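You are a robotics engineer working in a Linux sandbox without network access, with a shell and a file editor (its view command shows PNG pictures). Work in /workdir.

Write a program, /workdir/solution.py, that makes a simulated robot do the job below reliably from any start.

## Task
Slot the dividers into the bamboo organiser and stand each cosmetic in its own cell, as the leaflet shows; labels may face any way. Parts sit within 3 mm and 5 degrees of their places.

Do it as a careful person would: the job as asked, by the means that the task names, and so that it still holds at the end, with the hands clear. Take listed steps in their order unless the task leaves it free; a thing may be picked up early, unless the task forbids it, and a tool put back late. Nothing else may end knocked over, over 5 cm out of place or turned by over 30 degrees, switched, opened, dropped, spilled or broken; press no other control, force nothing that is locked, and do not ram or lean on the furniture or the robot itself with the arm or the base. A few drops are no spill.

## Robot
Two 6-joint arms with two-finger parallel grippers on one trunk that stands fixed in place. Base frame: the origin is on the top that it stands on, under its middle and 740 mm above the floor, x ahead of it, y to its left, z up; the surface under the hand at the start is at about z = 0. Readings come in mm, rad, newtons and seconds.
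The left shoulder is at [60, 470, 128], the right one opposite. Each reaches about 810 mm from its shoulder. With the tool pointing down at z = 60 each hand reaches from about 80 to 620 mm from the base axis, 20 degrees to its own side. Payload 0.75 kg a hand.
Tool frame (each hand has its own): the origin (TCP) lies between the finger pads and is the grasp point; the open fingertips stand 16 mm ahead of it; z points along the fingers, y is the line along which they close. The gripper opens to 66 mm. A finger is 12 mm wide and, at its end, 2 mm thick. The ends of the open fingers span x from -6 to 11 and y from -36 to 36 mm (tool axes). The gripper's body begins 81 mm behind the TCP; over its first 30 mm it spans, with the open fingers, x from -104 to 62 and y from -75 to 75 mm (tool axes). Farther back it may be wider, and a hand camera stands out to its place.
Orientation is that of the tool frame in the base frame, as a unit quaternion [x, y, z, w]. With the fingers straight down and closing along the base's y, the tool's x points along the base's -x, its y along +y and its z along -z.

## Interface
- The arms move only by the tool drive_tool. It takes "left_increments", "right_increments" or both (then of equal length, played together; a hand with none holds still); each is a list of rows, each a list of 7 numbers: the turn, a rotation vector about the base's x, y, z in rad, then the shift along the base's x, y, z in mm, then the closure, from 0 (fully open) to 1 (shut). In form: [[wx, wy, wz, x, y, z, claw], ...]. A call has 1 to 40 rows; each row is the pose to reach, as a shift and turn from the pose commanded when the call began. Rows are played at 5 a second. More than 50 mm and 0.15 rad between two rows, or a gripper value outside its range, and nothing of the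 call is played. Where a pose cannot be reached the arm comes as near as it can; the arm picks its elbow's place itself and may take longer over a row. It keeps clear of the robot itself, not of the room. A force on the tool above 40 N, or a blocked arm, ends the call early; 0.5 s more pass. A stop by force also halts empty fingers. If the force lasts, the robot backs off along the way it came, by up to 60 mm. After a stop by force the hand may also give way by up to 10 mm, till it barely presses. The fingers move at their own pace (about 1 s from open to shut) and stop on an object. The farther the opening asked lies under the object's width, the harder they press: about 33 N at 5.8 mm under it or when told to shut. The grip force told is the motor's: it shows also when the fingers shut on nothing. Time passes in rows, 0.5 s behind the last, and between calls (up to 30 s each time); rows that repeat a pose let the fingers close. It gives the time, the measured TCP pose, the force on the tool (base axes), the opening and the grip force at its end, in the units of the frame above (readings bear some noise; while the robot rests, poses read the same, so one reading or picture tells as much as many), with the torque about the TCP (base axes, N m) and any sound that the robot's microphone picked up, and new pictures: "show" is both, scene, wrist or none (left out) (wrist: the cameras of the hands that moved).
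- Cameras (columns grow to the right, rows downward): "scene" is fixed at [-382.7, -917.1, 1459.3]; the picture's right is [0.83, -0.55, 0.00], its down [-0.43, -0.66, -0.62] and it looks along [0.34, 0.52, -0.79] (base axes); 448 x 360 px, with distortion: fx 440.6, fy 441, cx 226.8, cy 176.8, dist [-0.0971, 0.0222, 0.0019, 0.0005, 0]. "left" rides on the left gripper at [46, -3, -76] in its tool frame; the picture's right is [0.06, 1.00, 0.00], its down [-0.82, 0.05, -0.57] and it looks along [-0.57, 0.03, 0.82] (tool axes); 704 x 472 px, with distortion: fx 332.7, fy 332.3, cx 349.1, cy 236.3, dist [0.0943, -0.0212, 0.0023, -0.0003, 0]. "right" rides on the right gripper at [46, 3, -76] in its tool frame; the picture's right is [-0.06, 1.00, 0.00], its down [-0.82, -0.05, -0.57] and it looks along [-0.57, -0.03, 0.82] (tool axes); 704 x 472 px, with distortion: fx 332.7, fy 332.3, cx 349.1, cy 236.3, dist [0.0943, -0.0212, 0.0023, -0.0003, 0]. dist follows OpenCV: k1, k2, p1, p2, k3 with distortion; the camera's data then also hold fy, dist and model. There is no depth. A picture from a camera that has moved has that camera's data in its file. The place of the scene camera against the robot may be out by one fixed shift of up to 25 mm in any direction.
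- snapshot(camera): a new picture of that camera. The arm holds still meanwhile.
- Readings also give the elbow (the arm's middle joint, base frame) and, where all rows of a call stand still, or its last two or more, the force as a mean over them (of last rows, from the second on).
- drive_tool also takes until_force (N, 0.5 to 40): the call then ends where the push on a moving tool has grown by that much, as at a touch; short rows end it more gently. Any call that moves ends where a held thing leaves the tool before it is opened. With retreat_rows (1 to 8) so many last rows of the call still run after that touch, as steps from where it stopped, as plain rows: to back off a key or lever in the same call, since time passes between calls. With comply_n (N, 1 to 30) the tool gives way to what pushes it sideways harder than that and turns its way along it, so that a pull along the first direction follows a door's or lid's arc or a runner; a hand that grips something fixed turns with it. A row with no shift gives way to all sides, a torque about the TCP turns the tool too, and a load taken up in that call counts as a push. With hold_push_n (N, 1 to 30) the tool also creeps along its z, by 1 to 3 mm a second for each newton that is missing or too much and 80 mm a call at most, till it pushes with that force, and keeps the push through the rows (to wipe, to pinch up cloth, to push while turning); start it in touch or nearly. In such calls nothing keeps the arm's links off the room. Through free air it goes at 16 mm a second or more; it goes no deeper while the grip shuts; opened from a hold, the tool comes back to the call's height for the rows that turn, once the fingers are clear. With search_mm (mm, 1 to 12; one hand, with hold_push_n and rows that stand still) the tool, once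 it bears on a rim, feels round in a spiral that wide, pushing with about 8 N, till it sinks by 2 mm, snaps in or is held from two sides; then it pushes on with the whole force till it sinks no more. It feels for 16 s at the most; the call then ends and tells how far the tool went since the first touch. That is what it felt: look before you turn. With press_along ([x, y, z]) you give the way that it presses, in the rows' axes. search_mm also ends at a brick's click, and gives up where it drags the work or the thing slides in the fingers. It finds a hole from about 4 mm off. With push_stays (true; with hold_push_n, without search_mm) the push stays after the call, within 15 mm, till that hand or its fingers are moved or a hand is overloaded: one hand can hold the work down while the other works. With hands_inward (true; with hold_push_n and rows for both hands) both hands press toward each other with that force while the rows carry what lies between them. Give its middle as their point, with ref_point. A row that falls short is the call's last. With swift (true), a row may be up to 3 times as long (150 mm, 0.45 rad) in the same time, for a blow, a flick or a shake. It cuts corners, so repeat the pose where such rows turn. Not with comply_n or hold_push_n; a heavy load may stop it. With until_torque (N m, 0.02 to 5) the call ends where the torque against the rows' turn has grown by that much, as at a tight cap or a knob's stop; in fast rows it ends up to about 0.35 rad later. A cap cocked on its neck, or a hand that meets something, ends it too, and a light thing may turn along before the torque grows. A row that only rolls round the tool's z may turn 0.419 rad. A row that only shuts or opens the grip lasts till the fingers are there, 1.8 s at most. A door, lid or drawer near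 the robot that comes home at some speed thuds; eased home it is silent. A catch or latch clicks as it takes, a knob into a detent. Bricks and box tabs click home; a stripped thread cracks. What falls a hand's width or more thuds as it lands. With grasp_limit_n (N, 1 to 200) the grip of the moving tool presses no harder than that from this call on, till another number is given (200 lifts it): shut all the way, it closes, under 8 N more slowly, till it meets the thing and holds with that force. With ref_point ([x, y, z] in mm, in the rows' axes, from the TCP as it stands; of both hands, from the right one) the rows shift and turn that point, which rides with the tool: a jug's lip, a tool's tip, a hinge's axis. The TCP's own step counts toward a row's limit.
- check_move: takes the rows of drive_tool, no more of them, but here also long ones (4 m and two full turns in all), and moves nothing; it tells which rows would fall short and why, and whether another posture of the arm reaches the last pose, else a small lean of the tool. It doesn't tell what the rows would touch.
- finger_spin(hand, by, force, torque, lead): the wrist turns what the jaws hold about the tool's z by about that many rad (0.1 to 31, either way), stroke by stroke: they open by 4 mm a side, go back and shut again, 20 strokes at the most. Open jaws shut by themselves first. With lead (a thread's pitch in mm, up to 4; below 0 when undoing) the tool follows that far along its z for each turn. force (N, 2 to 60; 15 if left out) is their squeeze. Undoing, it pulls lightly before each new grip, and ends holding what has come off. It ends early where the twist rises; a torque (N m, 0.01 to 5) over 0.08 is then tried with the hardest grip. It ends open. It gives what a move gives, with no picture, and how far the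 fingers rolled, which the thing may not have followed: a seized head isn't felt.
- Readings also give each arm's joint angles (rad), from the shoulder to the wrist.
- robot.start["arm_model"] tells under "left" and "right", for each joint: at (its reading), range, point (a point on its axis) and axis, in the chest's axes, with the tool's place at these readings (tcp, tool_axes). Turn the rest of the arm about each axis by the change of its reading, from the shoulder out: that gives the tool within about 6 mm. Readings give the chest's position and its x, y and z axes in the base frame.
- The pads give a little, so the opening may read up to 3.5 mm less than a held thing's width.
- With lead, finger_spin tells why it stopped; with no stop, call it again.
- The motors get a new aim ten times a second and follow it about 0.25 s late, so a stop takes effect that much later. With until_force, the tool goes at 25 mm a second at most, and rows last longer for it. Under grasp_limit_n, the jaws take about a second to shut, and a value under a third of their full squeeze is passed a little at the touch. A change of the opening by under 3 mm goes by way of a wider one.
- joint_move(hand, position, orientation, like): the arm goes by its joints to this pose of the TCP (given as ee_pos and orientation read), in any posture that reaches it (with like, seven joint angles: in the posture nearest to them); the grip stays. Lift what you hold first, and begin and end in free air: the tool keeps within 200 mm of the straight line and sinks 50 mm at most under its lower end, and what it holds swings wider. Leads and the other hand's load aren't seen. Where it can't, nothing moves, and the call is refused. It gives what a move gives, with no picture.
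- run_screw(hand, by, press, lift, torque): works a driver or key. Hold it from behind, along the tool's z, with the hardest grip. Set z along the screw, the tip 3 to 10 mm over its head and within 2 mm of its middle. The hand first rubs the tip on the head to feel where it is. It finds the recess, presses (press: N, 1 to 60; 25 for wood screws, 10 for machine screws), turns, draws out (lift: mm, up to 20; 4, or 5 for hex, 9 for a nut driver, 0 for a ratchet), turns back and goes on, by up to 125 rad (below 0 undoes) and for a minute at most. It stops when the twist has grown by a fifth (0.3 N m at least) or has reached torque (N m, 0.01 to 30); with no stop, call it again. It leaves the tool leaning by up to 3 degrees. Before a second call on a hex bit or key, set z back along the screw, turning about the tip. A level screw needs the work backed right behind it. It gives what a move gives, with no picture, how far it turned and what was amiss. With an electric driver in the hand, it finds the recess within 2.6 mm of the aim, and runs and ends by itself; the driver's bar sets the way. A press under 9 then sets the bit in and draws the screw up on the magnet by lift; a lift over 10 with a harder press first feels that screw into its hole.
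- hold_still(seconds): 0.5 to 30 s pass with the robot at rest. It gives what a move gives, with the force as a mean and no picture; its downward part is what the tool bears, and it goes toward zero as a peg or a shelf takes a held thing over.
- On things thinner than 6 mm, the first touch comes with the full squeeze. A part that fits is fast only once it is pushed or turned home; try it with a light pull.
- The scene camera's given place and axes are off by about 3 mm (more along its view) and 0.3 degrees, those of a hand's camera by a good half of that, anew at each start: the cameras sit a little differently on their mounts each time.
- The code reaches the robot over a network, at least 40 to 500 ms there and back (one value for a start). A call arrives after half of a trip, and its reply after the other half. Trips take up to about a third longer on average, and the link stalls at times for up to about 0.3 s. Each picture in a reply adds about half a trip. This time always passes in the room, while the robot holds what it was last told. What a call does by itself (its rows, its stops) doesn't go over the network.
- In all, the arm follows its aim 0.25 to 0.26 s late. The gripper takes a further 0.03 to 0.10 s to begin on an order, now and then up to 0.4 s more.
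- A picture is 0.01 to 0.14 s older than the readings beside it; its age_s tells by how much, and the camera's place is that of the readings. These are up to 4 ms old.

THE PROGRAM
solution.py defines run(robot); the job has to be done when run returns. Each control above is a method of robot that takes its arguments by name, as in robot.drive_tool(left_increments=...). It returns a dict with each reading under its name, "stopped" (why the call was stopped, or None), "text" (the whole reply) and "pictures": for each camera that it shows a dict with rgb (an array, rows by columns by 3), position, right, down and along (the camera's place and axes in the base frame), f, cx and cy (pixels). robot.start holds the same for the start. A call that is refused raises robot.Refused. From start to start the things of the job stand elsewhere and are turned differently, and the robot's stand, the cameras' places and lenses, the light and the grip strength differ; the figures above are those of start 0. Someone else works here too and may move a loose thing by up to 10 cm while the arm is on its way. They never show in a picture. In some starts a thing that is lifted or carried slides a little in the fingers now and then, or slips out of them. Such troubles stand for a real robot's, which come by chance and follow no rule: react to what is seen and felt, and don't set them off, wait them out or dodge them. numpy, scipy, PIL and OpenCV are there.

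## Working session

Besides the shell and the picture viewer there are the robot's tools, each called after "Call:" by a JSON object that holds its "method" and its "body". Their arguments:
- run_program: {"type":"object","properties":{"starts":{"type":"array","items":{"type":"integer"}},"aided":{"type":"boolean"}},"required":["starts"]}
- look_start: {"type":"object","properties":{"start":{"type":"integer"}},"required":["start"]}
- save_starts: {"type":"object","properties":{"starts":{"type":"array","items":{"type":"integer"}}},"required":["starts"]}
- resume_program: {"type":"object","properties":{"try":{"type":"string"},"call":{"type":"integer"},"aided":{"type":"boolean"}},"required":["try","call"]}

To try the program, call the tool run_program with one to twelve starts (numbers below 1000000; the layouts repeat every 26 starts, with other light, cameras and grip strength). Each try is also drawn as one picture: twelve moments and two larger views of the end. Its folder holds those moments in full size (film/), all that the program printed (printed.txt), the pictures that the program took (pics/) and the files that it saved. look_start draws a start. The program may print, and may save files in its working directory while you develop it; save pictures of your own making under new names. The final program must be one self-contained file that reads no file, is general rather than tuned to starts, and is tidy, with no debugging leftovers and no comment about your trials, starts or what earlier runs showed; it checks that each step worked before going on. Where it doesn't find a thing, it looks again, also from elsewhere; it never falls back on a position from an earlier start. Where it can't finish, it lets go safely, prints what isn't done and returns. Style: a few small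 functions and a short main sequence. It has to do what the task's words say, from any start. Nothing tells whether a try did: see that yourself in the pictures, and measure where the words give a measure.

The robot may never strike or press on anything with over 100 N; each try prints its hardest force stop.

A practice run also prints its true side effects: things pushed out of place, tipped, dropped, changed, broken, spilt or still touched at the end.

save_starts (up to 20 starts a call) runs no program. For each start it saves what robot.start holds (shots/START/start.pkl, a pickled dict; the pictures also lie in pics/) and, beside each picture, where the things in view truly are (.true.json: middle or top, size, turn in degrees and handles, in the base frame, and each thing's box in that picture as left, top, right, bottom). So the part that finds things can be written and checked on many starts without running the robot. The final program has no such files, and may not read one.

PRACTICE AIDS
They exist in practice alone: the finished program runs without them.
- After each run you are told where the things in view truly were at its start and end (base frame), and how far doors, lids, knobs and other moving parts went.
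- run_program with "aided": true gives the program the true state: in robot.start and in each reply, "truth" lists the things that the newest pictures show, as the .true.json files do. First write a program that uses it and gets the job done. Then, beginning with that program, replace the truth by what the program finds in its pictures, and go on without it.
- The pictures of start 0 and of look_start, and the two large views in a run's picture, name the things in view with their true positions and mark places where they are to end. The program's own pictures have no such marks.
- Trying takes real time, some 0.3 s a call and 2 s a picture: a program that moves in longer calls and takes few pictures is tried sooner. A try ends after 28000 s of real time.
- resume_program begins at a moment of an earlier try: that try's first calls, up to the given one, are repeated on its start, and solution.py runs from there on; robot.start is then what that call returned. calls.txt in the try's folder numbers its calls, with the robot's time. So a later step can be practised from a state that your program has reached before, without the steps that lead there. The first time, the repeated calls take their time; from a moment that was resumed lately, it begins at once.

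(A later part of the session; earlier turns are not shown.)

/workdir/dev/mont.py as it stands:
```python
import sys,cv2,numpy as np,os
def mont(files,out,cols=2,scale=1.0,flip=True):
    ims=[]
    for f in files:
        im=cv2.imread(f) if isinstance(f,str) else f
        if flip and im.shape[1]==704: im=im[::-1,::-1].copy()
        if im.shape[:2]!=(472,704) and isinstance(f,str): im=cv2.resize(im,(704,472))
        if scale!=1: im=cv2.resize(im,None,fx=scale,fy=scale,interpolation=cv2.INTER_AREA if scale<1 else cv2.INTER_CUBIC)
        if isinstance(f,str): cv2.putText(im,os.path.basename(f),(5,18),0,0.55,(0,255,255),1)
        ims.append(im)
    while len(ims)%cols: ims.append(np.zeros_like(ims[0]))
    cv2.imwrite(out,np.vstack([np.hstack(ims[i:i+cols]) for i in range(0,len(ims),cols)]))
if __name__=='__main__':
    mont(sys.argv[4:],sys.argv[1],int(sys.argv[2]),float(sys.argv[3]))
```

```bash
cd /workdir; cat src/f_colour.py src/g_scene.py
```

```text
# ---------------------------------------------------------------- colours

# Redness, blueness and brightness of each colour, and the spread of its brightness. The first three are backgrounds.
COLOURS = {"felt": (0.06, 0.13, 4.6, 0.35), "table": (-0.03, 0.08, 5.1, 0.25), "wall": (-0.13, 0.33, 4.6, 0.4),
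           "beige": (0.2, -0.19, 4.75, 0.4), "gold": (0.28, -0.68, 4.4, 0.5), "teal": (-0.61, 0.02, 4.55, 0.4),
           "silver": (0.03, 0.06, 4.8, 0.6), "purple": (0.33, 0.69, 4.25, 0.4), "black": (0.05, 0.07, 3.5, 0.3),
           "brown": (0.27, -0.13, 4.3, 0.4), "red": (1.2, 0.2, 4.25, 0.4), "pink": (0.52, 0.24, 5.0, 0.4),
           "orange": (0.65, -0.52, 4.6, 0.4), "white": (0.01, 0.0, 5.3, 0.45), "green": (-0.66, -0.32, 4.4, 0.4),
           "yellow": (0.15, -0.87, 4.8, 0.4), "blue": (-0.33, 0.64, 4.4, 0.4)}


def tints(view, board):
    """Redness, blueness and brightness of a picture, balanced on the felt and the table."""
    logs = np.log(view.rgb + 8)
    raw = np.dstack([logs[..., 0] - logs[..., 1], logs[..., 2] - logs[..., 1], logs.mean(2)])
    x, y = np.mgrid[-300:200:6, -420:420:6].reshape(2, -1)
    felt = (np.abs(x) < 140) & (np.abs(y) < 360)
    ground = carry(inv(view.camera) @ board, np.c_[x, y, FELT * felt])
    cast = sample(raw, view.pixels(ground)) - np.where(felt[:, None], (0.06, 0.13, 4.72), (-0.03, 0.08, 5.21))
    raw -= np.median(np.vstack([cast[view.shows(ground)], (0, -0.06, -0.3)]), 0).astype(np.float32)
    raw[view.rgb.min(2) > 235, :2] = 0
    return raw


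def covered(view, blocks):
    """Which pixels of the halved picture look toward the blocks."""
    mask = np.zeros(np.array(view.free.shape) // 2, np.uint8)
    for block in blocks:
        points = carry(inv(view.camera) @ block.pose, np.mgrid[-1:1:15j, -1:1:15j, 0:2:5j].reshape(3, -1).T * block.half)
        if (points[:, 2] > 10).any():
            cv2.fillConvexPoly(mask, cv2.convexHull(np.int32(view.pixels(points[points[:, 2] > 10]) / 2)), 1)
    return mask > 0


def likeness(view, board, backdrops):
    """For each pixel of the halved picture, how much it looks like each colour; it counts less on the backdrops."""
    red, blue, light = np.moveaxis(cv2.pyrDown(view.tints), -1, 0)
    odds = []
    for a, b, level, spread in COLOURS.values():
        strength = float(np.hypot(a, b))
        fade, hue = ((red - a) * a + (blue - b) * b) / strength, (red * b - blue * a) / strength
        widths = 0.25 * strength + 0.025, 0.08 * strength + 0.035, spread
        odds.append(np.exp(-0.5 * sum((miss / width) ** 2 for miss, width in zip((fade, hue, light - level), widths))) / float(np.prod(widths)))
    on_board = covered(view, [board])
    ground = np.where(on_board, odds[0] + 0.1 * odds[1], odds[1] + odds[2]) + 4
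    weight = np.where(covered(view, backdrops), np.float32(110), np.float32(255))
    return np.dstack([np.uint8(weight * one / (one + ground)) for one in odds])


def colour_at(thing, z):
    """The numbers of a cosmetic's colours at these heights."""
    numbers = np.array([list(COLOURS).index(section[4]) for section in thing.sections])
    return numbers[np.searchsorted([section[1] for section in thing.sections[:-1]], z)]


def colour_match(thing, poses, views, span=None):
    """How well each pose explains the pictures: the thing's colours within its outline and not beside it."""
    low, high = span or (0, thing.height)
    z = np.linspace(low + 3, high - 3, 12)
    radius = np.interp(z, *thing.profile)
    offsets, total, count = radius[:, None] * [-1, -0.6, 0.6, 1] + [-4, 0, 0, 4], np.zeros(len(poses)), 12
    for view in views:
        local = inv(view.camera) @ poses
        points, axis = carry(local, z[:, None] * [0, 0, 1]), local[:, None, :3, 2]
        side = np.cross(axis, unit(points))
        met = z - radius * (axis * unit(points)).sum(-1) / (norm(side, axis=-1) + 0.01)
        pixels = view.pixels(points[:, :, None] + unit(side)[:, :, None] * offsets[..., None])
        column, row = np.moveaxis(np.clip(pixels + 0.5, 0, np.array(view.free.shape[::-1]) - 1).astype(int), -1, 0)
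        like, seen = view.likeness[row // 2, column // 2, colour_at(thing, met)[..., None]], view.free[row, column]
        total, count = total + ((like * seen) @ [-0.6, 1, 1, -0.6]).sum(1) / 255, count + seen[..., 1:3].sum((1, 2))
    return total / count


def wood_seen(view, thing, others):
    """For each pixel of the halved picture: whether it has a divider's colour, and whether it counts."""
    red, blue, _ = np.moveaxis(cv2.pyrDown(view.tints), -1, 0)
    counts = (view.free[::2, ::2] > 0) & ~covered(view, [other for other in others if other.name == thing.name])
    alike = (np.hypot(red, blue) > 0.2) & (np.abs(np.degrees(np.arctan2(-blue, red)) - thing.hue) < 19)
    return np.float32(np.dstack([alike & counts, counts]))


def wood_match(thing, poses, pictures):
    """How well each pose of a divider explains the pictures: its colour on its face, and not in the slots or beyond the edges."""
    grid = np.mgrid[-1:1:9j, 0:1, -1:1:3j].reshape(3, -1).T
    points = np.vstack([grid * (thing.half - 4), grid[np.abs(grid).max(1) == 1] * (thing.half + 5)]) + (0, 0, thing.half[2])
    points = np.vstack([points, thing.slots])
    weights, total, count = np.where(np.arange(len(points)) < len(grid), 1, -0.8), np.zeros(len(poses)), 15
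    for view, wood in pictures:
        local = inv(view.camera) @ poses
        facing = np.abs((unit(local[:, :3, 3]) * local[:, :3, 1]).sum(1))
        alike, counts = np.moveaxis(sample(wood, view.pixels(carry(local, points)) / 2), -1, 0)
        total, count = total + facing * (alike @ weights), count + facing * counts[:, :len(grid)].sum(1)
    return total / count


def wrong_shade(thing, views):
    """By how much a cosmetic's own colour is too faint, or fainter than that of another of its kind."""
    kind = [Cosmetic(name) for name in COSMETICS if name.split()[1:] == thing.name.split()[1:]]
    shades = {one.name: colour_match(one, thing.pose[None], views, one.badge)[0] for one in kind}
    return max(0.12, *shades.values()) - shades[thing.name]


def ring_match(thing, views):
    """How golden the pictures are where a cosmetic's ring should be; this tells the ends of a plain one apart."""
    level, yellow = (thing.sections[0][1] + thing.sections[1][0]) / 2, [0.0]
    for view in views:
        local = inv(view.camera) @ thing.pose
        facing = np.arctan2(*inv(local)[[1, 0], 3])
        points = carry(local, around(facing + np.linspace(-1, 1, 9), thing.sections[0][3], level, 0, 0, 1)[:, 0])
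        yellow += list(-sample(view.tints, view.pixels(points[view.shows(points)]))[:, 1])
    return np.mean(np.clip(yellow, 0, 0.25))


def colour_votes(views, spots):
    """How much the pictures agree that a patch of each colour is at each spot."""
    votes, voters = np.zeros((*spots.shape[:-1], len(COLOURS)), np.float32), np.full(spots.shape[:-1], 2)
    for view in views:
        local = carry(inv(view.camera), spots)
        seen = view.shows(local)
        column, row = (view.pixels(local[seen]) / 2).astype(int).T
        patches = cv2.morphologyEx(view.likeness, cv2.MORPH_OPEN, np.ones((5, 5)))
        votes[seen] += patches[row, column] - 0.8 * cv2.blur(patches, (41, 41))[row, column]
        voters += seen
    return votes / voters[..., None]


def peaks(spots, votes, count, apart=35, values=None):
    """The spots with the most votes, well apart; or the values that go with them."""
    for _ in range(count):
        best = np.unravel_index(votes.argmax(), votes.shape)
        votes = np.where(norm(spots - spots[best], axis=-1) < apart, -np.inf, votes)
        yield (spots if values is None else values)[best]
# ---------------------------------------------------------------- the scene

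SURE, LIKELY = 0.85, 0.72
SPOTS = np.moveaxis(np.mgrid[20:680:6.0, -540:480:6, 12:100:8], 0, -1)
# Where in the organiser the leaflet wants the long dividers, the short ones and the cosmetics.
SEATS = ([flat(x, 0, deg(90), FLOOR) for x in (PITCH / 2, -PITCH / 2)] + [flat(0, y, 0, FLOOR) for y in (-PITCH, 0, PITCH)]
         + [shift(PITCH * (1 - k // 4), PITCH * (1.5 - k % 4), FLOOR) for k in range(len(COSMETICS))])


class Scene:
    """What is known of the table: the fixtures, and where each loose thing is."""

    def __init__(self, arms, views):
        self.arms, (self.tray, self.board) = arms, calibrate(arms, views)
        sheet = [edge((-60, y, 0), (-60, y, 300), (0, -y / 210, 0), 10) for y in (-210, 210)] + [edge((-60, -210, 0), (-60, 210, 0), (0, 0, 1), 10)]
        lip = np.vstack([rectangle(121, 90, 6, step=6), rectangle(114, 83, 6, -1, step=6)])
        leaflet = Block("leaflet", self.board @ shift(172, 0, 5.7) @ turn("y", deg(30)) @ shift(60), (120, 420, 300), np.vstack(sheet))
        rim = Block("tub", self.board @ shift(74, -519, 84), (242, 180, 6), lip[(np.abs(lip[:, 0, :2]) < (96, 65)).any(1)])
        for thing in leaflet, rim:
            refit(thing, views, [], (0, 0, 0.02, 4, 4, 0), (7, 5, 3, 2))
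        self.backdrops = [leaflet, rim] + [Block("tub", rim.pose @ shift(z=-84), size) for size in ((228, 166, 90), (200, 140, 135))]
        self.floors = [Block("table", shift(z=-100), (4000, 4000, 100)), Block("board", self.board, (289, 730, FELT)),
                       Block("organiser", self.tray, (144, 188, FLOOR))]
        self.fixtures = self.backdrops + self.floors + [
            Block("organiser", self.tray @ shift(x, y), (144 if y else 8, 188 if x else 8, RIM)) for x, y in ((68, 0), (-68, 0), (0, 90), (0, -90))] + [
            Block("wall", self.board @ shift(y=680), (2000, 200, 1500)), Round("trunk", shift(), [(0, 700, 52, 52, None)])] + [
            Round("shoulder", shift(60, y), [(0, 12, 105, 105, None), (12, 180, 68, 68, None)]) for y in (-470, 470)]
        self.loose, self.mishaps = [], []
        self.things = self.find_dividers([self.study(view) for view in views]) + [Cosmetic(name) for name in COSMETICS]

    def goal(self, thing):
        return self.tray @ SEATS[self.things.index(thing)]

    def missing(self):
        return [thing for thing in self.things if thing not in self.others()]

    def others(self, *things):
        return [other for other in self.fixtures + self.loose if other not in things]

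    def partner(self, arm):
        return self.arms[arm is self.arms[0]]

    def study(self, view):
        view.tints = tints(view, self.board)
        view.likeness = likeness(view, self.floors[1], self.backdrops)
        return view

    def look(self, arm):
        return self.study(arm.look())

    def ground(self, points):
        """The height of whatever a thing would stand on there."""
        return np.max([(np.abs(carry(inv(floor.pose), points)[..., :2]) < floor.half[:2]).all(-1) * (floor.pose[2, 3] + floor.height)
                       for floor in self.floors], 0)

    def track(self, views, search=True):
        """Follow the organiser, which slides when it is nudged, with all that it holds. Returns its displacement.

        It is searched for afresh only in pictures that can show the whole of its rim.
        """
        def fit(pose, hiding):
            rim = Block("rim", flat(*pose[:2, 3], np.arctan2(pose[1, 0], pose[0, 0])), (0, 0, 2 * RIM), TRAY_OUTLINE)
            return refit(rim, views, hiding, (0, 0, 0.01, 1.5, 1.5, 0.7), (8, 6, 4, 3, 2)).mean(), rim.pose

        share, pose = fit(self.tray, self.others())
        for view in views:
            if search and share < 0.65 and view.covers(self.tray[:3, 3]) and (locked := lock_on(view)) is not None:
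                share, pose = max((share, pose), fit(view.camera @ locked, []), key=lambda one: one[0] - 0.1 * (one[1] is not pose))
        moved = shift(z=-pose[2, 3]) @ pose @ inv(self.tray) if share > 0.45 else np.eye(4)
        for thing in self.others():
            if thing.name == "organiser" or self.contains(thing.pose):
                thing.pose = moved @ thing.pose
        self.tray = moved @ self.tray
        return moved

    def contains(self, pose):
        """Whether a thing with this pose stands in the organiser."""
        return all(np.abs((inv(self.tray) @ pose)[:3, 3] - (0, 0, FLOOR)) < (64, 86, 7))

    def confirm(self, thing, views):
        """How surely the pictures show a thing at or close by where it is thought to be, and its pose there."""
        trial, sway, plain, found = copy(thing), 0.03 * (leaning(thing.pose) > 0.01), isinstance(thing, Divider), []
        spread, frame = ((0, 0.02, 0, 0, 0.7, 2), thing.pose) if plain and self.contains(thing.pose) else ((sway, sway, 0.03, 2.5, 2.5, 30 * sway), None)
        for offset in rings(*(() if plain else (11, 22)), count=8):
            trial.pose = shift(*offset) @ thing.pose
            share = refit(trial, views, self.others(thing), spread, (8, 6, 4, 3, 2), frame, quiet=True).mean()
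            sureness = 4 * share - 0.85 if plain else share + colour_match(trial, trial.pose[None], views)[0]
            found.append((sureness - 0.1 * offset.any(), trial.pose))
            if found[-1][0] > 1.05:
                break
        sureness, pose = max(found, key=lambda one: one[0])
        note("confirm", thing.name, sureness, found[0][0], step_between(thing.pose, pose) * SHOW)
        return sureness, pose

    def follow(self, thing, views, enough):
        """Move a thing to where the pictures show it close by. Returns whether they do."""
        sureness, pose = self.confirm(thing, views)
        if sureness > enough:
            thing.pose = pose
        return sureness > enough

    def grounded(self, thing, poses):
        """The poses of a cosmetic let down to the ground, or across the dividers, and made upright where they nearly are."""
        middle = shift(z=thing.height / 2)
        upright = shift(*(poses @ middle)[:, :3, 3].T) @ inv(middle)
        poses = np.where(leaning(poses)[:, None, None] < deg(12), upright, poses)
        axis, lean = carry(poses, np.r_[0, thing.profile[0, 1:]][:, None] * [0, 0, 1]), np.sin(leaning(poses))[:, None]
        ground = np.where((self.ground(axis) > FLOOR - 1) & (lean > 0.85), RIM + 4, self.ground(axis))
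        return shift(z=(ground + thing.profile[1] * lean - axis[..., 2]).max(1)) @ poses

    def best_pose(self, thing, poses, views):
        """The pose that best matches a cosmetic's colours, after some rounds of shaking the best of the given ones."""
        chance, middle, others = np.random.default_rng(0), shift(z=thing.height / 2), self.others(thing)
        for size in 0.7 ** np.arange(6):
            poses = self.grounded(thing, poses)
            room = clearance(others, carry(poses, np.linspace(10, thing.height - 10, 5)[:, None] * [0, 0, 1])).min(1)
            scores = colour_match(thing, poses, views) - 0.02 * np.maximum(7 - room, 0)
            best = poses[scores.argmax()]
            sway = 0.2 * (leaning(best) > 0.01)
            shakes = chance.normal(size=(80, 6)) * [sway, sway, 0, 5, 5, 5] * size * (np.arange(80) > 0)[:, None]
            poses = best @ middle @ twist(shakes) @ inv(middle)
        return scores.max(), best

    def pin_down(self, thing, views):
        """Fit a cosmetic to its edges, trying it turned and either end up unless it stands. Returns how sure the fit is."""
        starts, spread, found = thing.pose[None], (0, 0, 0, 3, 3, 0), []
        if leaning(thing.pose) > 0.01:
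            ends = np.array([np.eye(4), *shift(z=[thing.height, sum(thing.badge)]) @ turn("x", np.pi)])
            hub = shift(*(thing.pose @ shift(z=np.mean(thing.badge)))[:3, 3])
            turned = hub @ turn("z", np.arange(-2, 3) / 4) @ inv(hub) @ thing.pose
            starts, spread = (turned[:, None, None] @ ends[:, None] @ shift(z=[-4.0, 0, 4])).reshape(-1, 4, 4), (0.1, 0.1, 0.1, 3, 3, 1.5)
        scores = colour_match(thing, starts, views)
        for thing.pose in starts[scores > scores.max() - 0.2]:
            share = refit(thing, views, self.others(thing), spread, (6, 4, 3, 2)).mean()
            found.append((share + 0.5 * colour_match(thing, thing.pose[None], views)[0], ring_match(thing, views), thing.pose))
        sureness, _, thing.pose = max(found, key=lambda one: one[0] + 2 * one[1])
        note("pin", thing.name, len(found), sureness, wrong_shade(thing, views))
        return sureness - 4 * wrong_shade(thing, views)

    def fallen_poses(self, thing, votes):
        """Different poses in which a cosmetic lies or leans, the best first by the votes for its colours along its axis."""
        z = np.linspace(8, thing.height - 4, 8)
        colours, axis = colour_at(thing, z), z[:, None] * [0, 0, 1]
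        anchors = np.array([spot for colour in set(colours) for spot in peaks(SPOTS, votes[..., colour], 12, 20)])
        attitudes = turn("z", deg(np.arange(0, 360, 15.0)))[:, None] @ turn("y", deg([25, 45, 65, 90, 120, 150, 180]))
        poses = self.grounded(thing, (shift(*anchors.T)[:, None, None, None] @ attitudes[:, :, None] @ shift(z=-z)).reshape(-1, 4, 4))
        cells = np.clip(np.rint((carry(poses, axis) - SPOTS[0, 0, 0]) / (6, 6, 8)), 0, np.array(SPOTS.shape[:3]) - 1).astype(int)
        scores = np.sqrt(np.maximum(votes[(*np.moveaxis(cells, -1, 0), colours)], 0)).sum(1)
        return peaks(carry(poses, axis[[0, -1]]).reshape(-1, 6), scores, 14, 30, poses)

    def find_cosmetic(self, thing, votes, views):
        """Look for a cosmetic, standing or fallen, where its colours are. Returns how sure it is."""
        levels = np.flatnonzero(SPOTS[0, 0, :, 2] < thing.height)
        standing = votes[:, :, levels, colour_at(thing, SPOTS[0, 0, levels, 2] - FELT / 2)].sum(-1)
        found = []
        for spot, fallen in zip(peaks(SPOTS[:, :, 0], standing, 14), self.fallen_poses(thing, votes)):
            for pose in shift(*spot), fallen:
                near = [view for view in views if view.covers(pose[:3, 3])]
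                thing.pose = self.best_pose(thing, pose[None], near)[1]
                found.append((self.pin_down(thing, near), thing.pose))
                if found[-1][0] > SURE:
                    break
            sureness, thing.pose = max(found, key=lambda one: one[0])
            if sureness > SURE:
                break
        votes[thing.distance(SPOTS) < 4] = 0
        return sureness

    def find_missing(self, views, enough=SURE):
        """Search the table for whatever is missing, the plain-coloured cosmetics last."""
        for thing in self.missing():
            if isinstance(thing, Divider) and self.find_fallen_divider(thing, views) > SURE:
                self.loose.append(thing)
        cosmetics = [thing for thing in self.missing() if isinstance(thing, Cosmetic)]
        if cosmetics:
            votes = colour_votes(views, SPOTS) * (clearance(self.others(), SPOTS) > 3)[..., None]
            for thing in sorted(cosmetics, key=lambda one: one.sections[1][4] in ("gold", "brown") or one.sections[0][4] == "white"):
                if self.find_cosmetic(thing, votes, views) > enough:
                    self.loose.append(thing)
        note("missing", [thing.name for thing in self.missing()])

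    def likely_poses(self, thing, pictures):
        """Poses of a divider, lying in any way around where it was last known, that match its colour."""
        chance, middle, others = np.random.default_rng(0), shift(z=thing.half[2]), self.others(thing, *self.floors)
        x, y = chance.normal(thing.pose[:2, 3], 110, (30000, 2)).T
        z, yaw, roll = chance.uniform((0, 0, 0), (65, np.pi, np.pi), (30000, 3)).T
        poses = flat(np.maximum(x, 60), y, yaw, z) @ turn("x", roll) @ inv(middle)
        for size in 0.7 ** np.arange(9):
            scores = wood_match(thing, poses, pictures)
            poses, scores = poses[np.argsort(-scores)[:1500]], np.sort(scores)[::-1][:1500]
            points = carry(poses, thing.shell)
            overlap = np.clip(5 - clearance(others, points), 0, 5).mean(1) + np.maximum(self.ground(points) - points[..., 2], 0).mean(1)
            best = np.array([*peaks((poses @ middle * (30, 10, 10, 1)).reshape(-1, 16), scores - 0.15 * overlap, 30, 15, poses @ middle)])
            shakes = chance.normal(size=(30, 50, 6)) * [0.4, 0.15, 0.15, 20, 10, 10] * size * (np.arange(50) > 0)[:, None]
            poses = (best[:, None] @ twist(shakes) @ inv(middle)).reshape(-1, 4, 4)
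        return best @ inv(middle)

    def find_fallen_divider(self, thing, views):
        """Fit a divider to its edges from the likely poses, then shifted and either way up. Returns how sure it is."""
        middle, others = shift(z=thing.half[2]), self.others(thing)
        pictures = [(view, wood_seen(view, thing, others)) for view in views]

        def fit(pose):
            thing.pose = pose
            share = refit(thing, views, others, (0.15, 0.08, 0.08, 8, 5, 5), (12, 9, 7, 5, 3, 2), pose @ middle).mean()
            return share + 0.5 * wood_match(thing, thing.pose[None], pictures)[0], thing.pose

        _, pose = max(map(fit, [self.goal(thing), *self.likely_poses(thing, pictures)]), key=lambda one: one[0])
        variants = pose @ middle @ shift([[-6.0], [0], [6]]) @ turn("x", np.array([0, np.pi])) @ inv(middle)
        sureness, thing.pose = max(map(fit, variants.reshape(-1, 4, 4)), key=lambda one: one[0])
        note("fallen", thing.name, sureness, (thing.pose @ middle)[:3].T.ravel())
        return sureness

    def find_dividers(self, views):
        """The dividers that stand on the board, the long ones first."""
        across, along = np.arange(-150, 150.0), np.arange(-370, 370.0)
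        grid = carry(self.board, np.stack(np.broadcast_arrays(across, along[:, None], FELT + 32), -1))
        wood, seen = 0, 0.5
        for view in views:
            pixels = view.project(grid)
            warmth = np.clip((view.tints[..., 0] - view.tints[..., 1] - 0.1) / 0.3, 0, 1)
            wood, seen = wood + sample(warmth * view.free, pixels), seen + sample(view.free, pixels)
        wood, found = np.float32((wood / seen) ** 3 * (clearance(self.fixtures, grid) > 15)), []
        for kind, length in [("long", 171)] * 2 + [("short", 127)] * 3:
            score = 1.3 * cv2.blur(wood, (5, length)) - 0.3 * cv2.blur(wood, (5, length + 30))
            row, column = np.unravel_index(score.argmax(), score.shape)
            wood[:, max(column - 15, 0):column + 16] = 0
            found.append(Divider(kind, self.board @ flat(across[column], along[row], deg(90), FELT)))
        for thing in found:
            if refit(thing, views, found + self.fixtures, (0, 0, 0.02, 2, 5, 0), (6, 4, 3, 2, 2)).mean() < 0.35:
                raise Trouble(f"a {thing.name} is not to be seen")
        self.fixtures += [Block("stand", thing.pose @ shift(x), (14, 21, 12)) for thing in found for x in (-45, 45)]
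        self.loose += found
        return found


def leaning(pose):
    return np.arccos(np.clip(pose[..., 2, 2], -1, 1))
```

```bash
cd /workdir; ls runs | tail -15; grep -v -e route -e refit runs/023_start140/notes.txt | sed -n 1,140p | cut -c1-170
```

```text
021_start107
022_start15
022_start53
022_start60
022_start75
023_start130
023_start131
023_start132
023_start136
023_start140
023_start141
023_start144
023_start147
023_start149
023_start150
[36] lock left [ 0.02 -0.04 -0.   -1.82  0.22  1.27] [0.98]
[36] lock right [-0.01 -0.02 -0.03 -3.07 -1.16  2.11] [0.98]
[36] calibration [-0.64 -0.38 -0.17  2.25  0.02 -0.42 -0.42  0.1   0.17  0.96  0.21 -5.19] [294.14  67.01  -0.    19.98   0.08  -0.  ] [0.96 0.95 0.95 0.91 0.84 0.96 0.98
[36] pin face mist 1 1.04 0.00
[36] pin lip gloss 1 1.06 0.00
[36] pin red lipstick 1 1.11 0.00
[36] pin pink lipstick 1 1.18 0.00
[36] pin orange lipstick 1 1.18 0.00
[36] pin blue nail varnish 1 1.00 0.00
[36] pin green nail varnish 1 0.33 0.00
[36] pin green nail varnish 7 1.07 0.00
[36] pin yellow nail varnish 1 1.14 0.00
[36] pin primer 1 1.23 0.00
[36] pin kabuki brush 1 1.02 0.00
[36] pin blush stick 1 0.98 0.00
[36] missing []
[36] MOVE long divider [('left', 4)] 39.22 [202.53 312.2    8.  ] [316.14  66.97  16.  ] [0. 0. 0.]
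[39] confirm long divider 2.73 2.73 [ 0.   -0.    0.09  0.49  0.42 -0.  ]
[41] gripped long divider 3.10 4 [ 0.54  0.06  0.13  0.66  0.53 -1.77] [ 0.7 -0.1  0.4]
[47] in hand long divider [0.78] 0.78 1 [-0.02  0.1  -0.14  0.72  0.04 -0.49] 3.10
[47] watched [ 0.34  0.36 -0.06 -1.02 -0.76 54.97] [-0.3 -1.1 -1.6]
[49] over [-4.94  0.31 -0.08 -0.12 -1.86 43.43] [ 0.5 -1.4 -0.5]
[50] dipped [-4.95 -0.09 -0.08  1.21 -1.42 36.07] [ 3.6 -3.5  0.1]
[51] glided [-5.22 -0.23  0.01  0.69  0.71 36.06] [ 1.3 -1.9 -0.3]
[52] pushed [-4.86 -0.06 -0.15 -0.67  1.97 35.79] [-1.6  3.4 -2.4]
[53] glided [-0.11 -0.14 -0.07  0.59  0.91 29.26] [ 3.1 -5.1  1.2]
[54] pushed [ 0.23  0.01  0.26  0.24  2.59 29.25] [ 2.8 -4.7 -0.6]
[55] entered [ 0.13  0.1   0.04  0.36  2.32 23.73] [-0.3 -0.2 -1.5]
[57] in hand long divider [0.75] 0.75 1 [ 0.1   1.71 -0.48  1.05  0.09  0.09] 3.10
[57] watched [-1.54  0.1  -0.12 -0.35  0.11 24.44] [-0.3 -0.2 -1.5]
[58] lower [ 0.22 -0.01  0.04  1.33 -0.43 19.29] [-0.7 -0.8 -1.2]
[59] trimmed [ 0.36  0.11  0.04  0.72  0.23 19.2 ] [-1.8  2.4 -0.9]
[60] home [-0.12  0.04  0.1   1.27 -0.86  0.12] [-0.1 -0.2  5.5]
[64] confirm long divider 2.47 2.47 [ 0.13  0.    0.    0.03  0.   -0.29]
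[64] PLACED long divider True [ 0.13  0.    0.    0.03  0.   -0.29]
[64] MOVE long divider [('left', 4)] 39.22 [256.5  312.25   8.  ] [271.43  68.27  16.  ] [0. 0. 0.]
[67] confirm long divider 2.65 2.65 [-0.    0.    0.07 -0.18 -0.07 -0.  ]
[69] gripped long divider 3.10 4 [ 0.25  0.29  0.08  0.82 -0.55 -1.66] [ 2.5 -0.3 -0.2]
[73] in hand long divider [0.71] 0.71 1 [-0.07  0.07 -0.02 -0.    0.08 -0.15] 3.10
[73] watched [ 0.03 -0.08 -0.22 -1.02  0.9  55.35] [ 0.   0.1 -0.6]
[76] over [-5.17 -0.19 -0.1   0.31 -2.16 43.59] [ 0.8 -0.8 -1. ]
[77] dipped [-4.99 -0.02  0.01  0.57 -1.21 35.86] [ 0.5  0.3 -1.8]
[78] glided [-5.57 -0.17 -0.03  0.7   0.3  36.76] [-0.8  0.1 -0.5]
[80] pushed [-5.19 -0.03  0.18  0.31  1.8  37.04] [-0.5  0.  -2. ]
[81] glided [-0.11  0.07  0.09  0.04  2.59 28.66] [-1.2  2.9 -2. ]
[81] pushed [-0.11  0.07  0.09  0.04  2.59 28.66] [-1.2  2.9 -2. ]
[82] entered [-0.03 -0.02  0.04  0.37  2.56 23.51] [ 0.8 -3.4 -0.3]
[84] in hand long divider [0.7] 0.70 2 [ 0.08 -0.34 -0.11  0.39  0.01 -0.48] 3.10
[84] watched [ 0.39 -0.02 -0.04 -0.26  0.42 23.88] [ 0.8 -3.4 -0.3]
[85] lower [-0.1  -0.04 -0.08  0.82  0.3  19.66] [-1.  -0.4 -1.9]
[91] trimmed [-0.54  0.85  0.08  0.62  0.25 20.36] [ 1.  -0.5 -1.9]
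[92] home [-0.33 -0.16  0.19  0.66 -0.18  0.54] [-1.3  4.9  2.5]
[96] confirm long divider 2.39 2.39 [ 0.04  0.    0.    0.15  0.   -0.7 ]
[96] PLACED long divider True [ 0.04  0.    0.    0.15  0.   -0.7 ]
[96] MOVE short divider [('left', 4)] 34.39 [310.5  311.95   8.  ] [292.47  26.7   16.  ] [0. 0. 0.]
[100] confirm short divider 2.76 2.76 [ 0.   -0.   -0.08 -0.24 -0.54  0.  ]
[103] gripped short divider 3.10 4 [ 0.2  -0.37  0.05  0.5  -0.12 -1.05] [ 3.4 -0.3  0.1]
[108] in hand short divider [0.58] 0.58 76 [-0.2  -0.19  0.34  1.62  0.04 -0.97] 3.10
[108] watched [ 0.18 -0.26 -0.   -1.56  1.77 57.2 ] [-0.8  4.4 -1.8]
[112] over [-0.11 -6.98 -0.02  1.28  0.19 43.47] [-2.1  4.1 -0.5]
[113] dipped [-0.11 -6.74  0.01  0.5   0.39 37.19] [-1.4  3.4 -0.8]
[114] glided [-0.13 -6.88  0.12 -1.26 -1.1  35.75] [ 1.1 -4.2  0.3]
[115] pushed [-0.01 -6.76  0.02 -1.74 -0.3  36.07] [ 0.6 -1.3 -0.8]
[116] glided [ 0.3  -0.06 -0.2  -2.73  1.8  29.36] [-3.6  9.4 -2.1]
[117] pushed [-0.   -0.16 -0.   -2.3   0.62 29.71] [ 0.5 -1.1 -0.4]
[118] entered [-0.01 -0.05  0.02 -2.43 -0.04 25.12] [-4.7  7.6 -1.9]
[120] in hand short divider [0.62] 0.61 56 [-0.13  0.14 -0.35 -2.21  0.15  0.31] 3.10
[120] watched [ 0.18  0.07  0.28  0.03  0.45 24.77] [-4.7  7.6 -1.9]
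[121] lower [-0.23 -0.14  0.1   0.65 -0.98 20.02] [ 1.9 -1.9 -0.6]
[122] trimmed [ 0.03 -0.02  0.09  0.   -0.07 20.04] [-1.6  2.3 -1.2]
[123] home [-0.27 -0.29 -0.    0.83 -0.71  0.32] [-0.7 -0.3  5. ]
[127] confirm short divider 1.55 1.55 [ 0.   -0.15  0.   -0.    0.52 -1.14]
[127] PLACED short divider True [ 0.   -0.15  0.   -0.    0.52 -1.14]
[127] MOVE short divider [('left', 4)] 34.39 [418.72 312.27   8.  ] [292.15  71.21  16.  ] [0. 0. 0.]
[130] confirm short divider 2.73 2.73 [-0.    0.    0.09 -0.72 -0.8   0.  ]
[133] gripped short divider 3.10 4 [-0.08 -0.35  0.    1.04  0.02  1.09] [ 2.7 -0.6 -0.7]
[138] in hand short divider [0.63] 0.59 56 [ 0.15 -0.32 -0.37 -0.74 -0.21 -0.26] 3.10
[138] watched [ 0.3   0.5   0.32 -3.44  0.45 56.53] [-1.2  2.9 -1.8]
[139] over [ 0.14 -6.75  0.02  1.47  0.04 44.13] [ 1.8 -2.6 -0.5]
[140] dipped [ 0.3  -6.77 -0.04  2.17  0.44 36.08] [-0.7  1.2 -1.1]
[141] glided [-0.05 -6.96  0.18  0.54  0.61 36.58] [ 1.2  0.5 -0.1]
[148] pushed [-0.06 -6.42  0.3  -1.27  0.66 35.58] [-1.3  3.7 -2.9]
[149] glided [-0.07 -0.06 -0.02 -2.3  -0.37 27.09] [ 1.5 -0.7 -2.1]
[149] pushed [-0.07 -0.06 -0.02 -2.3  -0.37 27.09] [ 1.5 -0.7 -2.1]
[150] entered [ 0.1   0.04  0.   -2.63  0.43 22.86] [-0.6  3.3 -0.2]
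[152] in hand short divider [0.62] 0.62 35 [ 0.1  -0.12 -0.2   0.33 -0.09 -0.01] 3.10
[152] watched [ 0.11  0.31  0.42 -0.97 -0.79 22.97] [-0.6  3.3 -0.2]
[153] lower [-0.17  0.04  0.1   0.93 -0.33 20.48] [2.5 0.  0.1]
[160] trimmed [ 0.33 -0.44 -0.34 -0.99 -0.35 21.31] [ 2.5 -2.5 -0.6]
[161] home [-1.27 -0.79  0.06  1.2  -3.08 14.03] [-5.8 10.1 16.7]
[161] BLOCKED
[164] in hand short divider [0.61] 0.59 76 [ 0.11 -1.19 -0.01  0.17 -0.19 -3.23] 3.10
[164] watched [-0.86  0.85  0.42 -1.03 -3.01 57.95] [ 0.   0.1 -0.9]
[167] over [-0.18 -6.97 -0.04  2.05 -0.16 43.55] [ 1.3 -2.8 -0.9]
[168] dipped [ 0.49 -6.63  0.    1.58  2.22 32.99] [ 0.2  0.6 -2.2]
[169] glided [-0.05 -6.86  0.46  1.22  1.34 33.47] [ 4.  -4.7  1. ]
[175] pushed [ 0.06 -6.5  -0.02 -2.04  0.67 33.66] [ 2.4 -0.8 -1.4]
[176] glided [ 0.12 -0.02  0.19 -2.78  0.15 26.86] [ 2.5 -3.9 -0.6]
[176] pushed [ 0.12 -0.02  0.19 -2.78  0.15 26.86] [ 2.5 -3.9 -0.6]
[177] entered [-0.1  -0.06  0.11 -3.15 -0.08 24.67] [-1.8  5.  -1.5]
[179] in hand short divider [0.64] 0.61 35 [ 0.03 -0.83  0.07 -0.67 -0.08  1.22] 3.10
[179] watched [-0.07  0.9   0.31 -1.09 -1.29 23.66] [-1.8  5.  -1.5]
[180] lower [-0.14 -0.12  0.28  0.94 -1.39 21.72] [ 3.1 -2.8  0.4]
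[185] trimmed [ 0.66 -0.44  0.04 -0.37  0.18 22.15] [ 0.7  0.9 -0.6]
[186] home [-1.19 -0.73 -0.23  1.45 -3.34 14.53] [-2.1  6.4 19.6]
[186] BLOCKED
[189] in hand short divider [0.63] 0.63 35 [ 0.1  -0.99 -0.09 -0.07 -0.14 -2.76] 2.70
[189] watched [-1.09  0.63  0.14 -0.76 -4.54 58.04] [-0.3 -0.8 -0.4]
[193] over [ 0.48  6.02  0.08 -1.46  0.6  42.57] [-1.7  4.6 -0.3]
[194] dipped [-0.11  6.45  0.08 -0.58 -1.81 38.54] [-1.   3.1  1.8]
[195] glided [-0.43  6.47 -0.16 -0.19 -2.71 38.3 ] [-2.4  1.7  3. ]
[196] pushed [ 0.2   6.01  0.2   1.82 -0.51 38.36] [-0.6  3.  -1. ]
[197] glided [ 0.   -0.04 -0.01  2.4   0.43 28.52] [-0.7  2.7 -1.5]
[197] pushed [ 0.   -0.04 -0.01  2.4   0.43 28.52] [-0.7  2.7 -1.5]
[198] entered [-0.01  0.08  0.    2.58 -1.   23.24] [ 1.5 -1.9 -0.6]
[200] in hand short divider [0.58] 0.58 76 [ 0.01 -0.12  0.14  0.09  0.02 -0.01] 2.70
[200] watched [-0.07  0.33 -0.17  0.68 -2.35 23.3 ] [ 1.5 -1.9 -0.6]
[201] lower [-0.08 -0.27  0.03  1.24 -0.53 20.85] [-1.6  4.3 -1.3]
[204] trimmed [-0.07  0.27 -0.09  0.59  0.07 21.07] [-1.9  3.5 -1.3]
[205] home [-0.96 -0.77 -0.15  3.12 -1.57 13.78] [-5.8 10.7 20.2]
[205] BLOCKED
[208] in hand short divider [0.6] 0.60 76 [ 0.03  1.14 -0.01 -0.34 -0.08 -2.56] 2.70
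[208] watched [-1.22 -1.76 -0.26  1.05 -4.12 57.47] [ 4.3 -6.7  1.8]
[215] over [ 0.34  6.92  0.13 -2.08  0.53 42.76] [-1.9  3.7 -2.8]
[216] dipped [-0.08  6.59 -0.29 -0.95 -1.33 38.61] [ 3.  -5.2  2.7]
[217] glided [-0.35  6.55 -0.51 -0.08 -2.33 38.49] [-3.   4.1  0.6]
[218] pushed [ 0.12  5.9  -0.05  2.49 -0.43 38.5 ] [-0.1  0.8 -0.5]
[219] glided [-0.32 -0.06  0.09  1.36 -2.44 27.33] [ 1.3 -5.  -0.5]
[220] pushed [ 0.34 -0.37  0.17  2.69  0.2  27.25] [-0.2  1.6  0.5]
[221] entered [ 0.1  -0.06 -0.25  1.28 -0.49 22.07] [ 2.  -4.7 -2. ]
[223] in hand short divider [0.62] 0.58 76 [ 0.   -0.79 -0.03 -0.26 -0.12  1.05] 2.70
[223] watched [ 0.03  0.88 -0.22 -0.74 -1.44 21.  ] [ 2.  -4.7 -2. ]
[224] lower [ 0.02 -0.08  0.24  0.93  1.31 20.48] [-1.3  4.  -2. ]
[227] trimmed [-0.66  0.52  0.21  0.71 -0.25 20.4 ] [ 3.2 -4.   0.4]
[228] home [-1.41 -0.68  0.19  2.78 -3.03 15.17] [-2.8  5.2 21.9]
[228] BLOCKED
[231] in hand short divider [0.67] 0.60 35 [ 0.02 -1.58 -0.13 -0.33 -0.12 -1.65] 2.70
[231] watched [-1.44  1.13  0.11 -0.17 -4.38 55.76] [ 3.  -3.8 -0.7]
[233] over [ 0.12  6.58 -0.06 -2.19  0.33 43.5 ] [-0.9  1.  -1.1]
[234] dipped [-0.    6.69  0.06 -0.99 -1.26 37.9 ] [-1.6  2.6  0.3]
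```

```bash
cd /workdir; cat dev/lib.py | head -120; cat dev/pics.py; ls runs/023_start140 runs/023_start140/* | head -40; grep -v -e route -e refit runs/023_start140/notes.txt | sed -n 175,260p | cut -c1-170
```

```text
import glob,sys,pickle,json,os
sys.path.insert(0,'/workdir/dev')
for _f in sorted(glob.glob('/workdir/src/[a-y]_*.py')): exec(compile(open(_f).read(),_f,'exec'))
np.set_printoptions(precision=2,suppress=True,linewidth=200)
class Fake:
    def __init__(s,start): s.start=start
def shot(n): return pickle.load(open(f'/workdir/shots/{n}/start.pkl','rb'))
def unpack(r):
    r=dict(r); r['pictures']={k:{**p,'rgb':cv2.imdecode(p['rgb'],1)} for k,p in r['pictures'].items()}; return r
def log(run):
    return pickle.load(open(f'/workdir/runs/{run}/log.pkl','rb'))
SHOW=np.array([57.3,57.3,57.3,1,1,1])
def note(*w,skip=False):
    if os.environ.get('V') and not skip: print(*[np.round(x,2) if isinstance(x,(float,np.ndarray)) else x for x in w])
class End(Exception): pass
class Replay:
    class Refused(Exception): pass
    def __init__(s,run):
        d=log(run); s.start=unpack(d['start']); s.calls=d['calls']; s.n=0
    def __getattr__(s,name):
        def call(**k):
            if s.n>=len(s.calls): raise End
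            nm,a,r=s.calls[s.n]; s.n+=1
            assert nm==name,(s.n,nm,name)
            return unpack(r)
        return call
RUNS=['008_start0','008_start17']+['009_start%d'%n for n in (1,2,4,6,10,11,14,15,19,20,21,23)]
def survey_views(run,allv=False):
    d=log(run); F=Fake(unpack(d['start'])); arms=[Arm(F,s) for s in('left','right')]; views=[]
    for nm,a,r in d['calls']:
        if nm=='snapshot':
            A=arms[a['camera']=='right']; F.snapshot=lambda camera,r=r:unpack(r); views.append(A.look())
        else:
            for A in arms: A.read(r)
    if run.startswith('008') and not allv: views=views[:7]+views[13:22]
    return arms,views
def truth(n):
    out={}
    for m in (n%26,n%26+26):
      for f in glob.glob(f'/workdir/shots/{m}/pics/*.true.json'):
        if m!=n%26 and n<26: continue
        for t in json.load(open(f))['things']:
            if 'divider' in t['name']: out.setdefault('dividers',set()).add(tuple(t['centre']))
            else: out[t['name']]=t
    return out
def calibrated(run,allv=False):
    arms,views=survey_views(run,allv); tray,board,A=pickle.load(open('/workdir/dev/calib.pkl','rb'))[run]
    for a,e in zip(arms,A): a.error=e
    for v in views: v.align()
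    return arms,views,tray,board
NAMES=['primer bottle','face mist','lip gloss','kabuki brush','red lipstick','pink lipstick','orange lipstick','blush stick','blue nail varnish','green nail varnish','yellow nail varnish']
def true_tray(n):
    d=min(truth(n)['dividers']); return flat(295+50*round((d[0]+92-295)/50),d[1]-245,0) if len(truth(n)['dividers'])<5 and (d[0]-203)%50==0 or len(truth(n)['dividers'])==5 else None
def rectified(v,O,U,W,ur,wr,S,grid=10,gam=.7):
    u=np.arange(ur[0],ur[1],1/S); w=np.arange(wr[1],wr[0],-1/S); P=np.array(O)+u[None,:,None]*np.array(U)+w[:,None,None]*np.array(W)
    im=cv2.remap(np.uint8(255*(v.rgb[:,:,::-1]/255)**gam),v.project(P.reshape(-1,3)).reshape(len(w),len(u),2).astype(np.float32),None,cv2.INTER_CUBIC); ov=im.copy()
    if grid:
      for a in range(int(np.ceil(ur[0]/grid))*grid,ur[1],grid):
        x=int(round((a-ur[0])*S)); cv2.line(ov,(x,0),(x,im.shape[0]),(0,255,255))
      for a in range(int(np.ceil(wr[0]/grid))*grid,wr[1],grid):
        y=int(round((wr[1]-a)*S)); cv2.line(ov,(0,y),(im.shape[1],y),(0,255,255)); cv2.putText(im,str(a),(0,y+3),0,.33,(0,255,0))
    return cv2.addWeighted(im,.8,ov,.2,0)
def load(run):
    """arms, scene (no loose things), {call number: view}, {call number: reply}"""
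    d=log(run); F=Fake(unpack(d['start'])); arms=[Arm(F,s) for s in('left','right')]; V={}
    for n,(nm,a,r) in enumerate(d['calls'],1):
        if nm=='snapshot':
            A=arms[a['camera']=='right']; F.snapshot=lambda camera,r=r:unpack(r); V[n]=A.look()
        else:
            for A in arms:
                if A.side+'_increments' in a: A.read(r)
    first=list(V.values())[:16]; f=f'/workdir/runs/{run}/calib.pkl'; g=globals(); real=g['calibrate']
    if not os.path.exists(f): pickle.dump((*real(arms,first),[a.error for a in arms]),open(f,'wb'))
    tray,board,E=pickle.load(open(f,'rb'))
    for a,e in zip(arms,E): a.error=e
    for v in V.values(): v.align()
    g['calibrate']=lambda a,v:(tray,board); S=Scene(arms,first); g['calibrate']=real; S.first=first
    return arms,S,V,{n:c[2] for n,c in enumerate(d['calls'],1)}
def drawn(v,things,others=(),box=None,s=1):
    im=cv2.resize(np.uint8(255*(v.rgb[:,:,::-1]/255)**.7),None,fx=s,fy=s,interpolation=cv2.INTER_CUBIC)
    for t in things:
        m=t.outline((inv(v.camera)@t.pose)[None])[0][:,0]; m=m[in_sight(v,carry(v.camera,m),[t,*others])]
        for p in (v.pixels(m)+.5)*s-.5: cv2.circle(im,tuple(np.int32(np.round(p))),1,(0,255,0),-1)
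    im=im[::-1,::-1]
    return im.copy() if box is None else im[int(box[1]*s):int(box[3]*s),int(box[0]*s):int(box[2]*s)].copy()
"""pics.py RUN cols scale call-numbers...: montage of the snapshots at/before those call numbers"""
from lib import *
from mont import mont
d=log(sys.argv[1]); ims=[]
for k in map(int,sys.argv[4:]):
    while not d['calls'][k-1][2]['pictures']: k-=1
    for p in unpack(d['calls'][k-1][2])['pictures'].values():
        im=np.uint8(255*(p['rgb'][::-1,::-1,::-1]/255)**.7).copy(); cv2.putText(im,str(k),(5,25),0,.8,(0,255,255),2); ims.append(im)
mont(ims,'/workdir/v/p.png',int(sys.argv[2]),float(sys.argv[3]),False)
runs/023_start140/calib.pkl
runs/023_start140/calls.txt
runs/023_start140/film.png
runs/023_start140/log.pkl
runs/023_start140/notes.txt
runs/023_start140/printed.txt
runs/023_start140/solution.py

runs/023_start140:
calib.pkl
calls.txt
film
film.png
log.pkl
notes.txt
pics
printed.txt
solution.py

runs/023_start140/film:
00_0s.png
01_63s.png
02_154s.png
03_248s.png
04_479s.png
05_729s.png
06_1029s.png
07_1269s.png
08_1745s.png
09_2154s.png
10_2788s.png
11_3028s.png

runs/023_start140/pics:
000_left.json
000_left.png
000_right.json
000_right.png
000_scene.json
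000_scene.png
[284] entered [ 0.19  0.25 -0.15 -3.13  0.39 23.17] [ 1.4  0.4 -1. ]
[286] in hand short divider [0.61] 0.54 76 [-0.04 -0.09  0.07 -0.52 -0.09  0.5 ] 2.70
[286] watched [-0.03  0.42 -0.21 -0.61 -1.51 22.44] [ 1.4  0.4 -1. ]
[287] lower [-0.38  0.13 -0.12  1.17 -0.66 20.66] [ 3.2 -0.4  0. ]
[288] trimmed [-0.2   0.57 -0.   -0.62  0.   20.81] [ 1.6  3.  -1.9]
[289] home [-1.32 -0.71 -0.21  1.6  -4.42  9.32] [-0.3  5.2 14.6]
[289] BLOCKED
[292] in hand short divider [0.48] 0.44 105 [ 0.04  3.15  0.05 -0.34 -0.02 -3.63] 2.70
[292] watched [-1.51 -3.26 -0.32 -1.94 -6.07 56.77] [ 1.  -0.5 -0.8]
[298] over [-0.22 -7.01  0.04  2.12 -0.43 42.31] [ 0.   0.5 -0.7]
[299] dipped [ 0.14 -6.32  0.08 -0.26  0.05 34.35] [-1.1  0.3 -1.5]
[300] glided [-0.31 -6.65 -0.07 -2.21 -1.38 35.07] [ 0.8 -3.7 -0.6]
[301] pushed [ 0.18 -6.65 -0.16 -2.37  0.39 34.98] [-1.2  4.2 -1.4]
[302] glided [-0.16 -0.15  0.15 -1.46 -1.65 31.96] [-0.7  1.3  2.9]
[304] pushed [ 0.41  0.09 -0.33 -2.35  0.22 32.16] [-1.2  0.8 -0.4]
[305] entered [-0.5  -0.26  0.14 -0.85 -1.84 30.8 ] [ 0.6 -0.4  7.3]
[307] in hand short divider [0.63] 0.60 56 [-0.06 -0.23  0.11  0.61  0.   -4.47] 2.70
[307] watched [-0.6   0.08  0.07 -3.2  -2.86 35.45] [ 0.6 -0.4  7.3]
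[307] BLOCKED
[308] TROUBLE the short divider does not go in
[349] confirm short divider 2.25 2.25 [ 0.   -0.    0.   -0.81 -0.8   0.  ]
[349] confirm face mist 1.37 1.37 [ 0.   -0.    0.   -0.6  -0.48  0.  ]
[349] confirm lip gloss 1.34 1.34 [-0.    0.    0.   -0.47 -0.14 -0.  ]
[349] confirm red lipstick 1.43 1.43 [-0.    0.    0.    0.12  0.08 -0.  ]
[349] confirm pink lipstick 1.56 1.56 [-0.   -0.    0.   -0.47 -0.39  0.  ]
[349] confirm orange lipstick 1.55 1.55 [-0.    0.    0.    0.13 -0.05 -0.  ]
[349] confirm blue nail varnish 1.17 1.17 [-0.    0.   -0.   -0.01  0.16 -0.  ]
[349] confirm green nail varnish 1.38 1.38 [-0.   -0.25 -0.1   0.35 -0.2   0.21]
[349] confirm yellow nail varnish 1.41 1.41 [ 0.    0.    0.   -0.36 -0.58  0.  ]
[349] confirm primer 1.53 1.53 [ 0.    0.    0.    0.06 -0.08  0.  ]
[349] confirm kabuki brush 1.36 1.36 [ 0.    0.   -0.   -0.24 -0.31 -0.  ]
[349] confirm blush stick 1.21 1.21 [-0.   -0.   -0.   -0.57 -0.36  0.  ]
[349] confirm long divider 1.86 1.86 [ 0.06 -0.   -0.   -0.05  0.    0.29]
[349] confirm long divider 1.79 1.79 [ 0.06 -0.   -0.    0.07 -0.    0.27]
[349] confirm short divider 1.98 1.98 [ 0.01  0.22  0.   -0.01 -0.32  0.03]
[349] gone ['short divider']
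[349] fallen short divider 1.11 [ -0.97   0.23   0.    -0.    -0.01   1.     0.23   0.97   0.01 268.    78.82  54.29]
[349] missing []
[349] offsets []
[349] MOVE short divider [('left', 36), ('right', 4)] 26.43 [263.87  61.3   54.16] [271.97  70.47  16.  ] [89.57  0.43  0.  ]
[352] confirm short divider 2.70 2.70 [ 0.19 -0.48 -0.13 -0.14 -0.27 -0.23]
[356] gripped short divider 34.90 36 [-0.04 -0.06  0.11 -0.06 -0.6  -5.64] [ 1.7 -1.5 -0.1]
[362] in hand short divider [0.67 0.62] 0.54 35 [-0.   -0.25 -0.66  2.18 -0.38 -0.6 ] 34.90
[362] watched [ 0.45  0.02  0.57 -2.7   2.16  0.97] [-5.4  7.6 -3.3]
[368] gripped short divider 3.10 4 [ 0.02 -0.16  0.39 -1.32  1.   -1.12] [0.1 2.6 1.2]
[376] in hand short divider [0.75] 0.75 1 [ 0.08  0.41  0.3  -0.51 -0.03  0.38] 3.10
[376] watched [-0.4   0.85 -0.2  -1.03  1.17 49.06] [ 5.2 15.6  2.2]
[384] over [-0.18 -7.01 -0.08  2.76  0.03 43.56] [1.6 6.9 1.1]
[385] dipped [-0.22 -6.55  0.11  1.03 -0.15 38.28] [-1.6 -7.3 -1.7]
[386] glided [-0.28 -6.73 -0.13 -0.65 -0.53 35.87] [-2.3 -8.8 -1.9]
[390] pushed [ 0.03 -6.11  0.   -1.22  0.27 37.15] [ 1.6  2.2 -0.5]
[391] glided [ 0.31  0.1  -0.17 -1.14  0.24 33.66] [ -4.9 -15.5  -0.6]
[393] pushed [ 0.31  0.12 -0.05 -3.24  0.23 32.94] [ -4.5 -14.3  -1.7]
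[394] entered [ 0.53 -0.24 -0.08 -0.44  0.79 29.56] [ 3.4 11.2  9.5]
[396] in hand short divider [0.73] 0.54 6 [ 0.1  10.01 -0.1  -0.65  0.02 -0.43] 3.10
[396] watched [ 0.84  9.8   0.1  -3.55  1.05 22.59] [ 3.4 11.2  9.5]
[396] BLOCKED
[399] in hand short divider [0.78] 0.78 1 [ 0.    1.02  0.12 -0.29 -0.01  0.47] 3.10
[399] watched [ 0.53 10.85 -0.08 -4.11 -0.83 45.79] [ -4.  -11.9  -2.9]
[404] over [-0.36 -6.95 -0.13  1.59 -0.67 43.51] [-1.  -6.5 -1.4]
[405] dipped [-0.35 -6.75 -0.14  1.06 -0.46 33.38] [ 1.3 10.   0.4]
[406] glided [-0.45 -6.75 -0.18  0.05 -1.56 30.63] [ 0.6  0.4 -1.6]
[413] pushed [-0.54 -6.36 -0.16 -0.93 -1.46 34.13] [ 0.8 -2.3 -0.7]
[414] glided [-0.26 -0.12  0.16 -1.04 -0.47 25.94] [ 1.2 -0.7 -1. ]
[420] pushed [-0.06  1.03  0.08 -2.11 -0.69 24.5 ] [ 0.  -6.2 -2.2]
[421] entered [ 0.25  0.11 -0.26 -1.72  0.59 23.76] [3.6 8.4 1.5]
[423] in hand short divider [0.66] 0.61 35 [ 0.03  1.49  0.06  0.3  -0.34  1.11] 3.10
[423] watched [ 0.25  1.62 -0.18 -1.    0.43 21.31] [3.6 8.4 1.5]
[424] lower [ 0.17  0.32 -0.09 -0.15  0.53 18.03] [3.1 7.1 0.8]
[424] trimmed [ 0.17  0.32 -0.09 -0.15  0.53 18.03] [3.1 7.1 0.8]
[425] home [ 0.38 -0.08 -0.33  0.66  0.79  0.34] [ 0.6 -5.2  2.9]
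[429] confirm short divider 1.72 1.72 [-0.02 -0.83  0.    0.02  0.73 -0.09]
[429] PLACED short divider True [-0.02 -0.83  0.    0.02  0.73 -0.09]
[429] MOVE short divider [('left', 4)] 34.39 [363.81 311.73   8.  ] [270.3  114.42  16.  ] [0. 0. 0.]
[434] confirm short divider 2.95 2.95 [-0.   -0.    0.03 -0.11 -0.73  0.  ]
[437] gripped short divider 3.10 4 [ 0.02 -0.11 -0.03  0.54 -0.06 -1.25] [1.5 0.2 0.3]
[443] in hand short divider [0.61] 0.61 56 [ 0.06  0.22  0.16 -1.52 -0.02  0.17] 3.10
[443] watched [ 0.6  -0.02 -0.14 -1.73 -1.27 55.4 ] [-2.8  3.5 -1.5]
[444] over [ 0.67  6.86 -0.32 -1.52  0.25 42.35] [-0.3  0.8 -2. ]
[445] dipped [-0.02  6.48 -0.16 -0.68 -1.76 38.3 ] [ 2.4 -5.4  0. ]
[446] glided [ 0.41  6.95 -0.16  0.73  0.37 33.9 ] [-2.2  3.6 -2.9]
[447] pushed [ 0.48  6.62  0.18  1.09  0.08 34.02] [-2.1  2.3 -1.5]
[448] glided [-0.38 -0.1  -0.21  1.84 -2.16 29.57] [ 0.7 -2.6  0.9]
[450] pushed [ 0.21 -0.13  0.15  1.86  0.15 29.97] [-0.3  0.9 -1.6]
[451] entered [-0.03  0.11  0.05  1.45 -1.74 23.71] [-0.6 -1.1 -1. ]
[453] in hand short divider [0.59] 0.52 92 [ 0.02 -0.02  0.1  -0.32  0.01  0.24] 3.10
```

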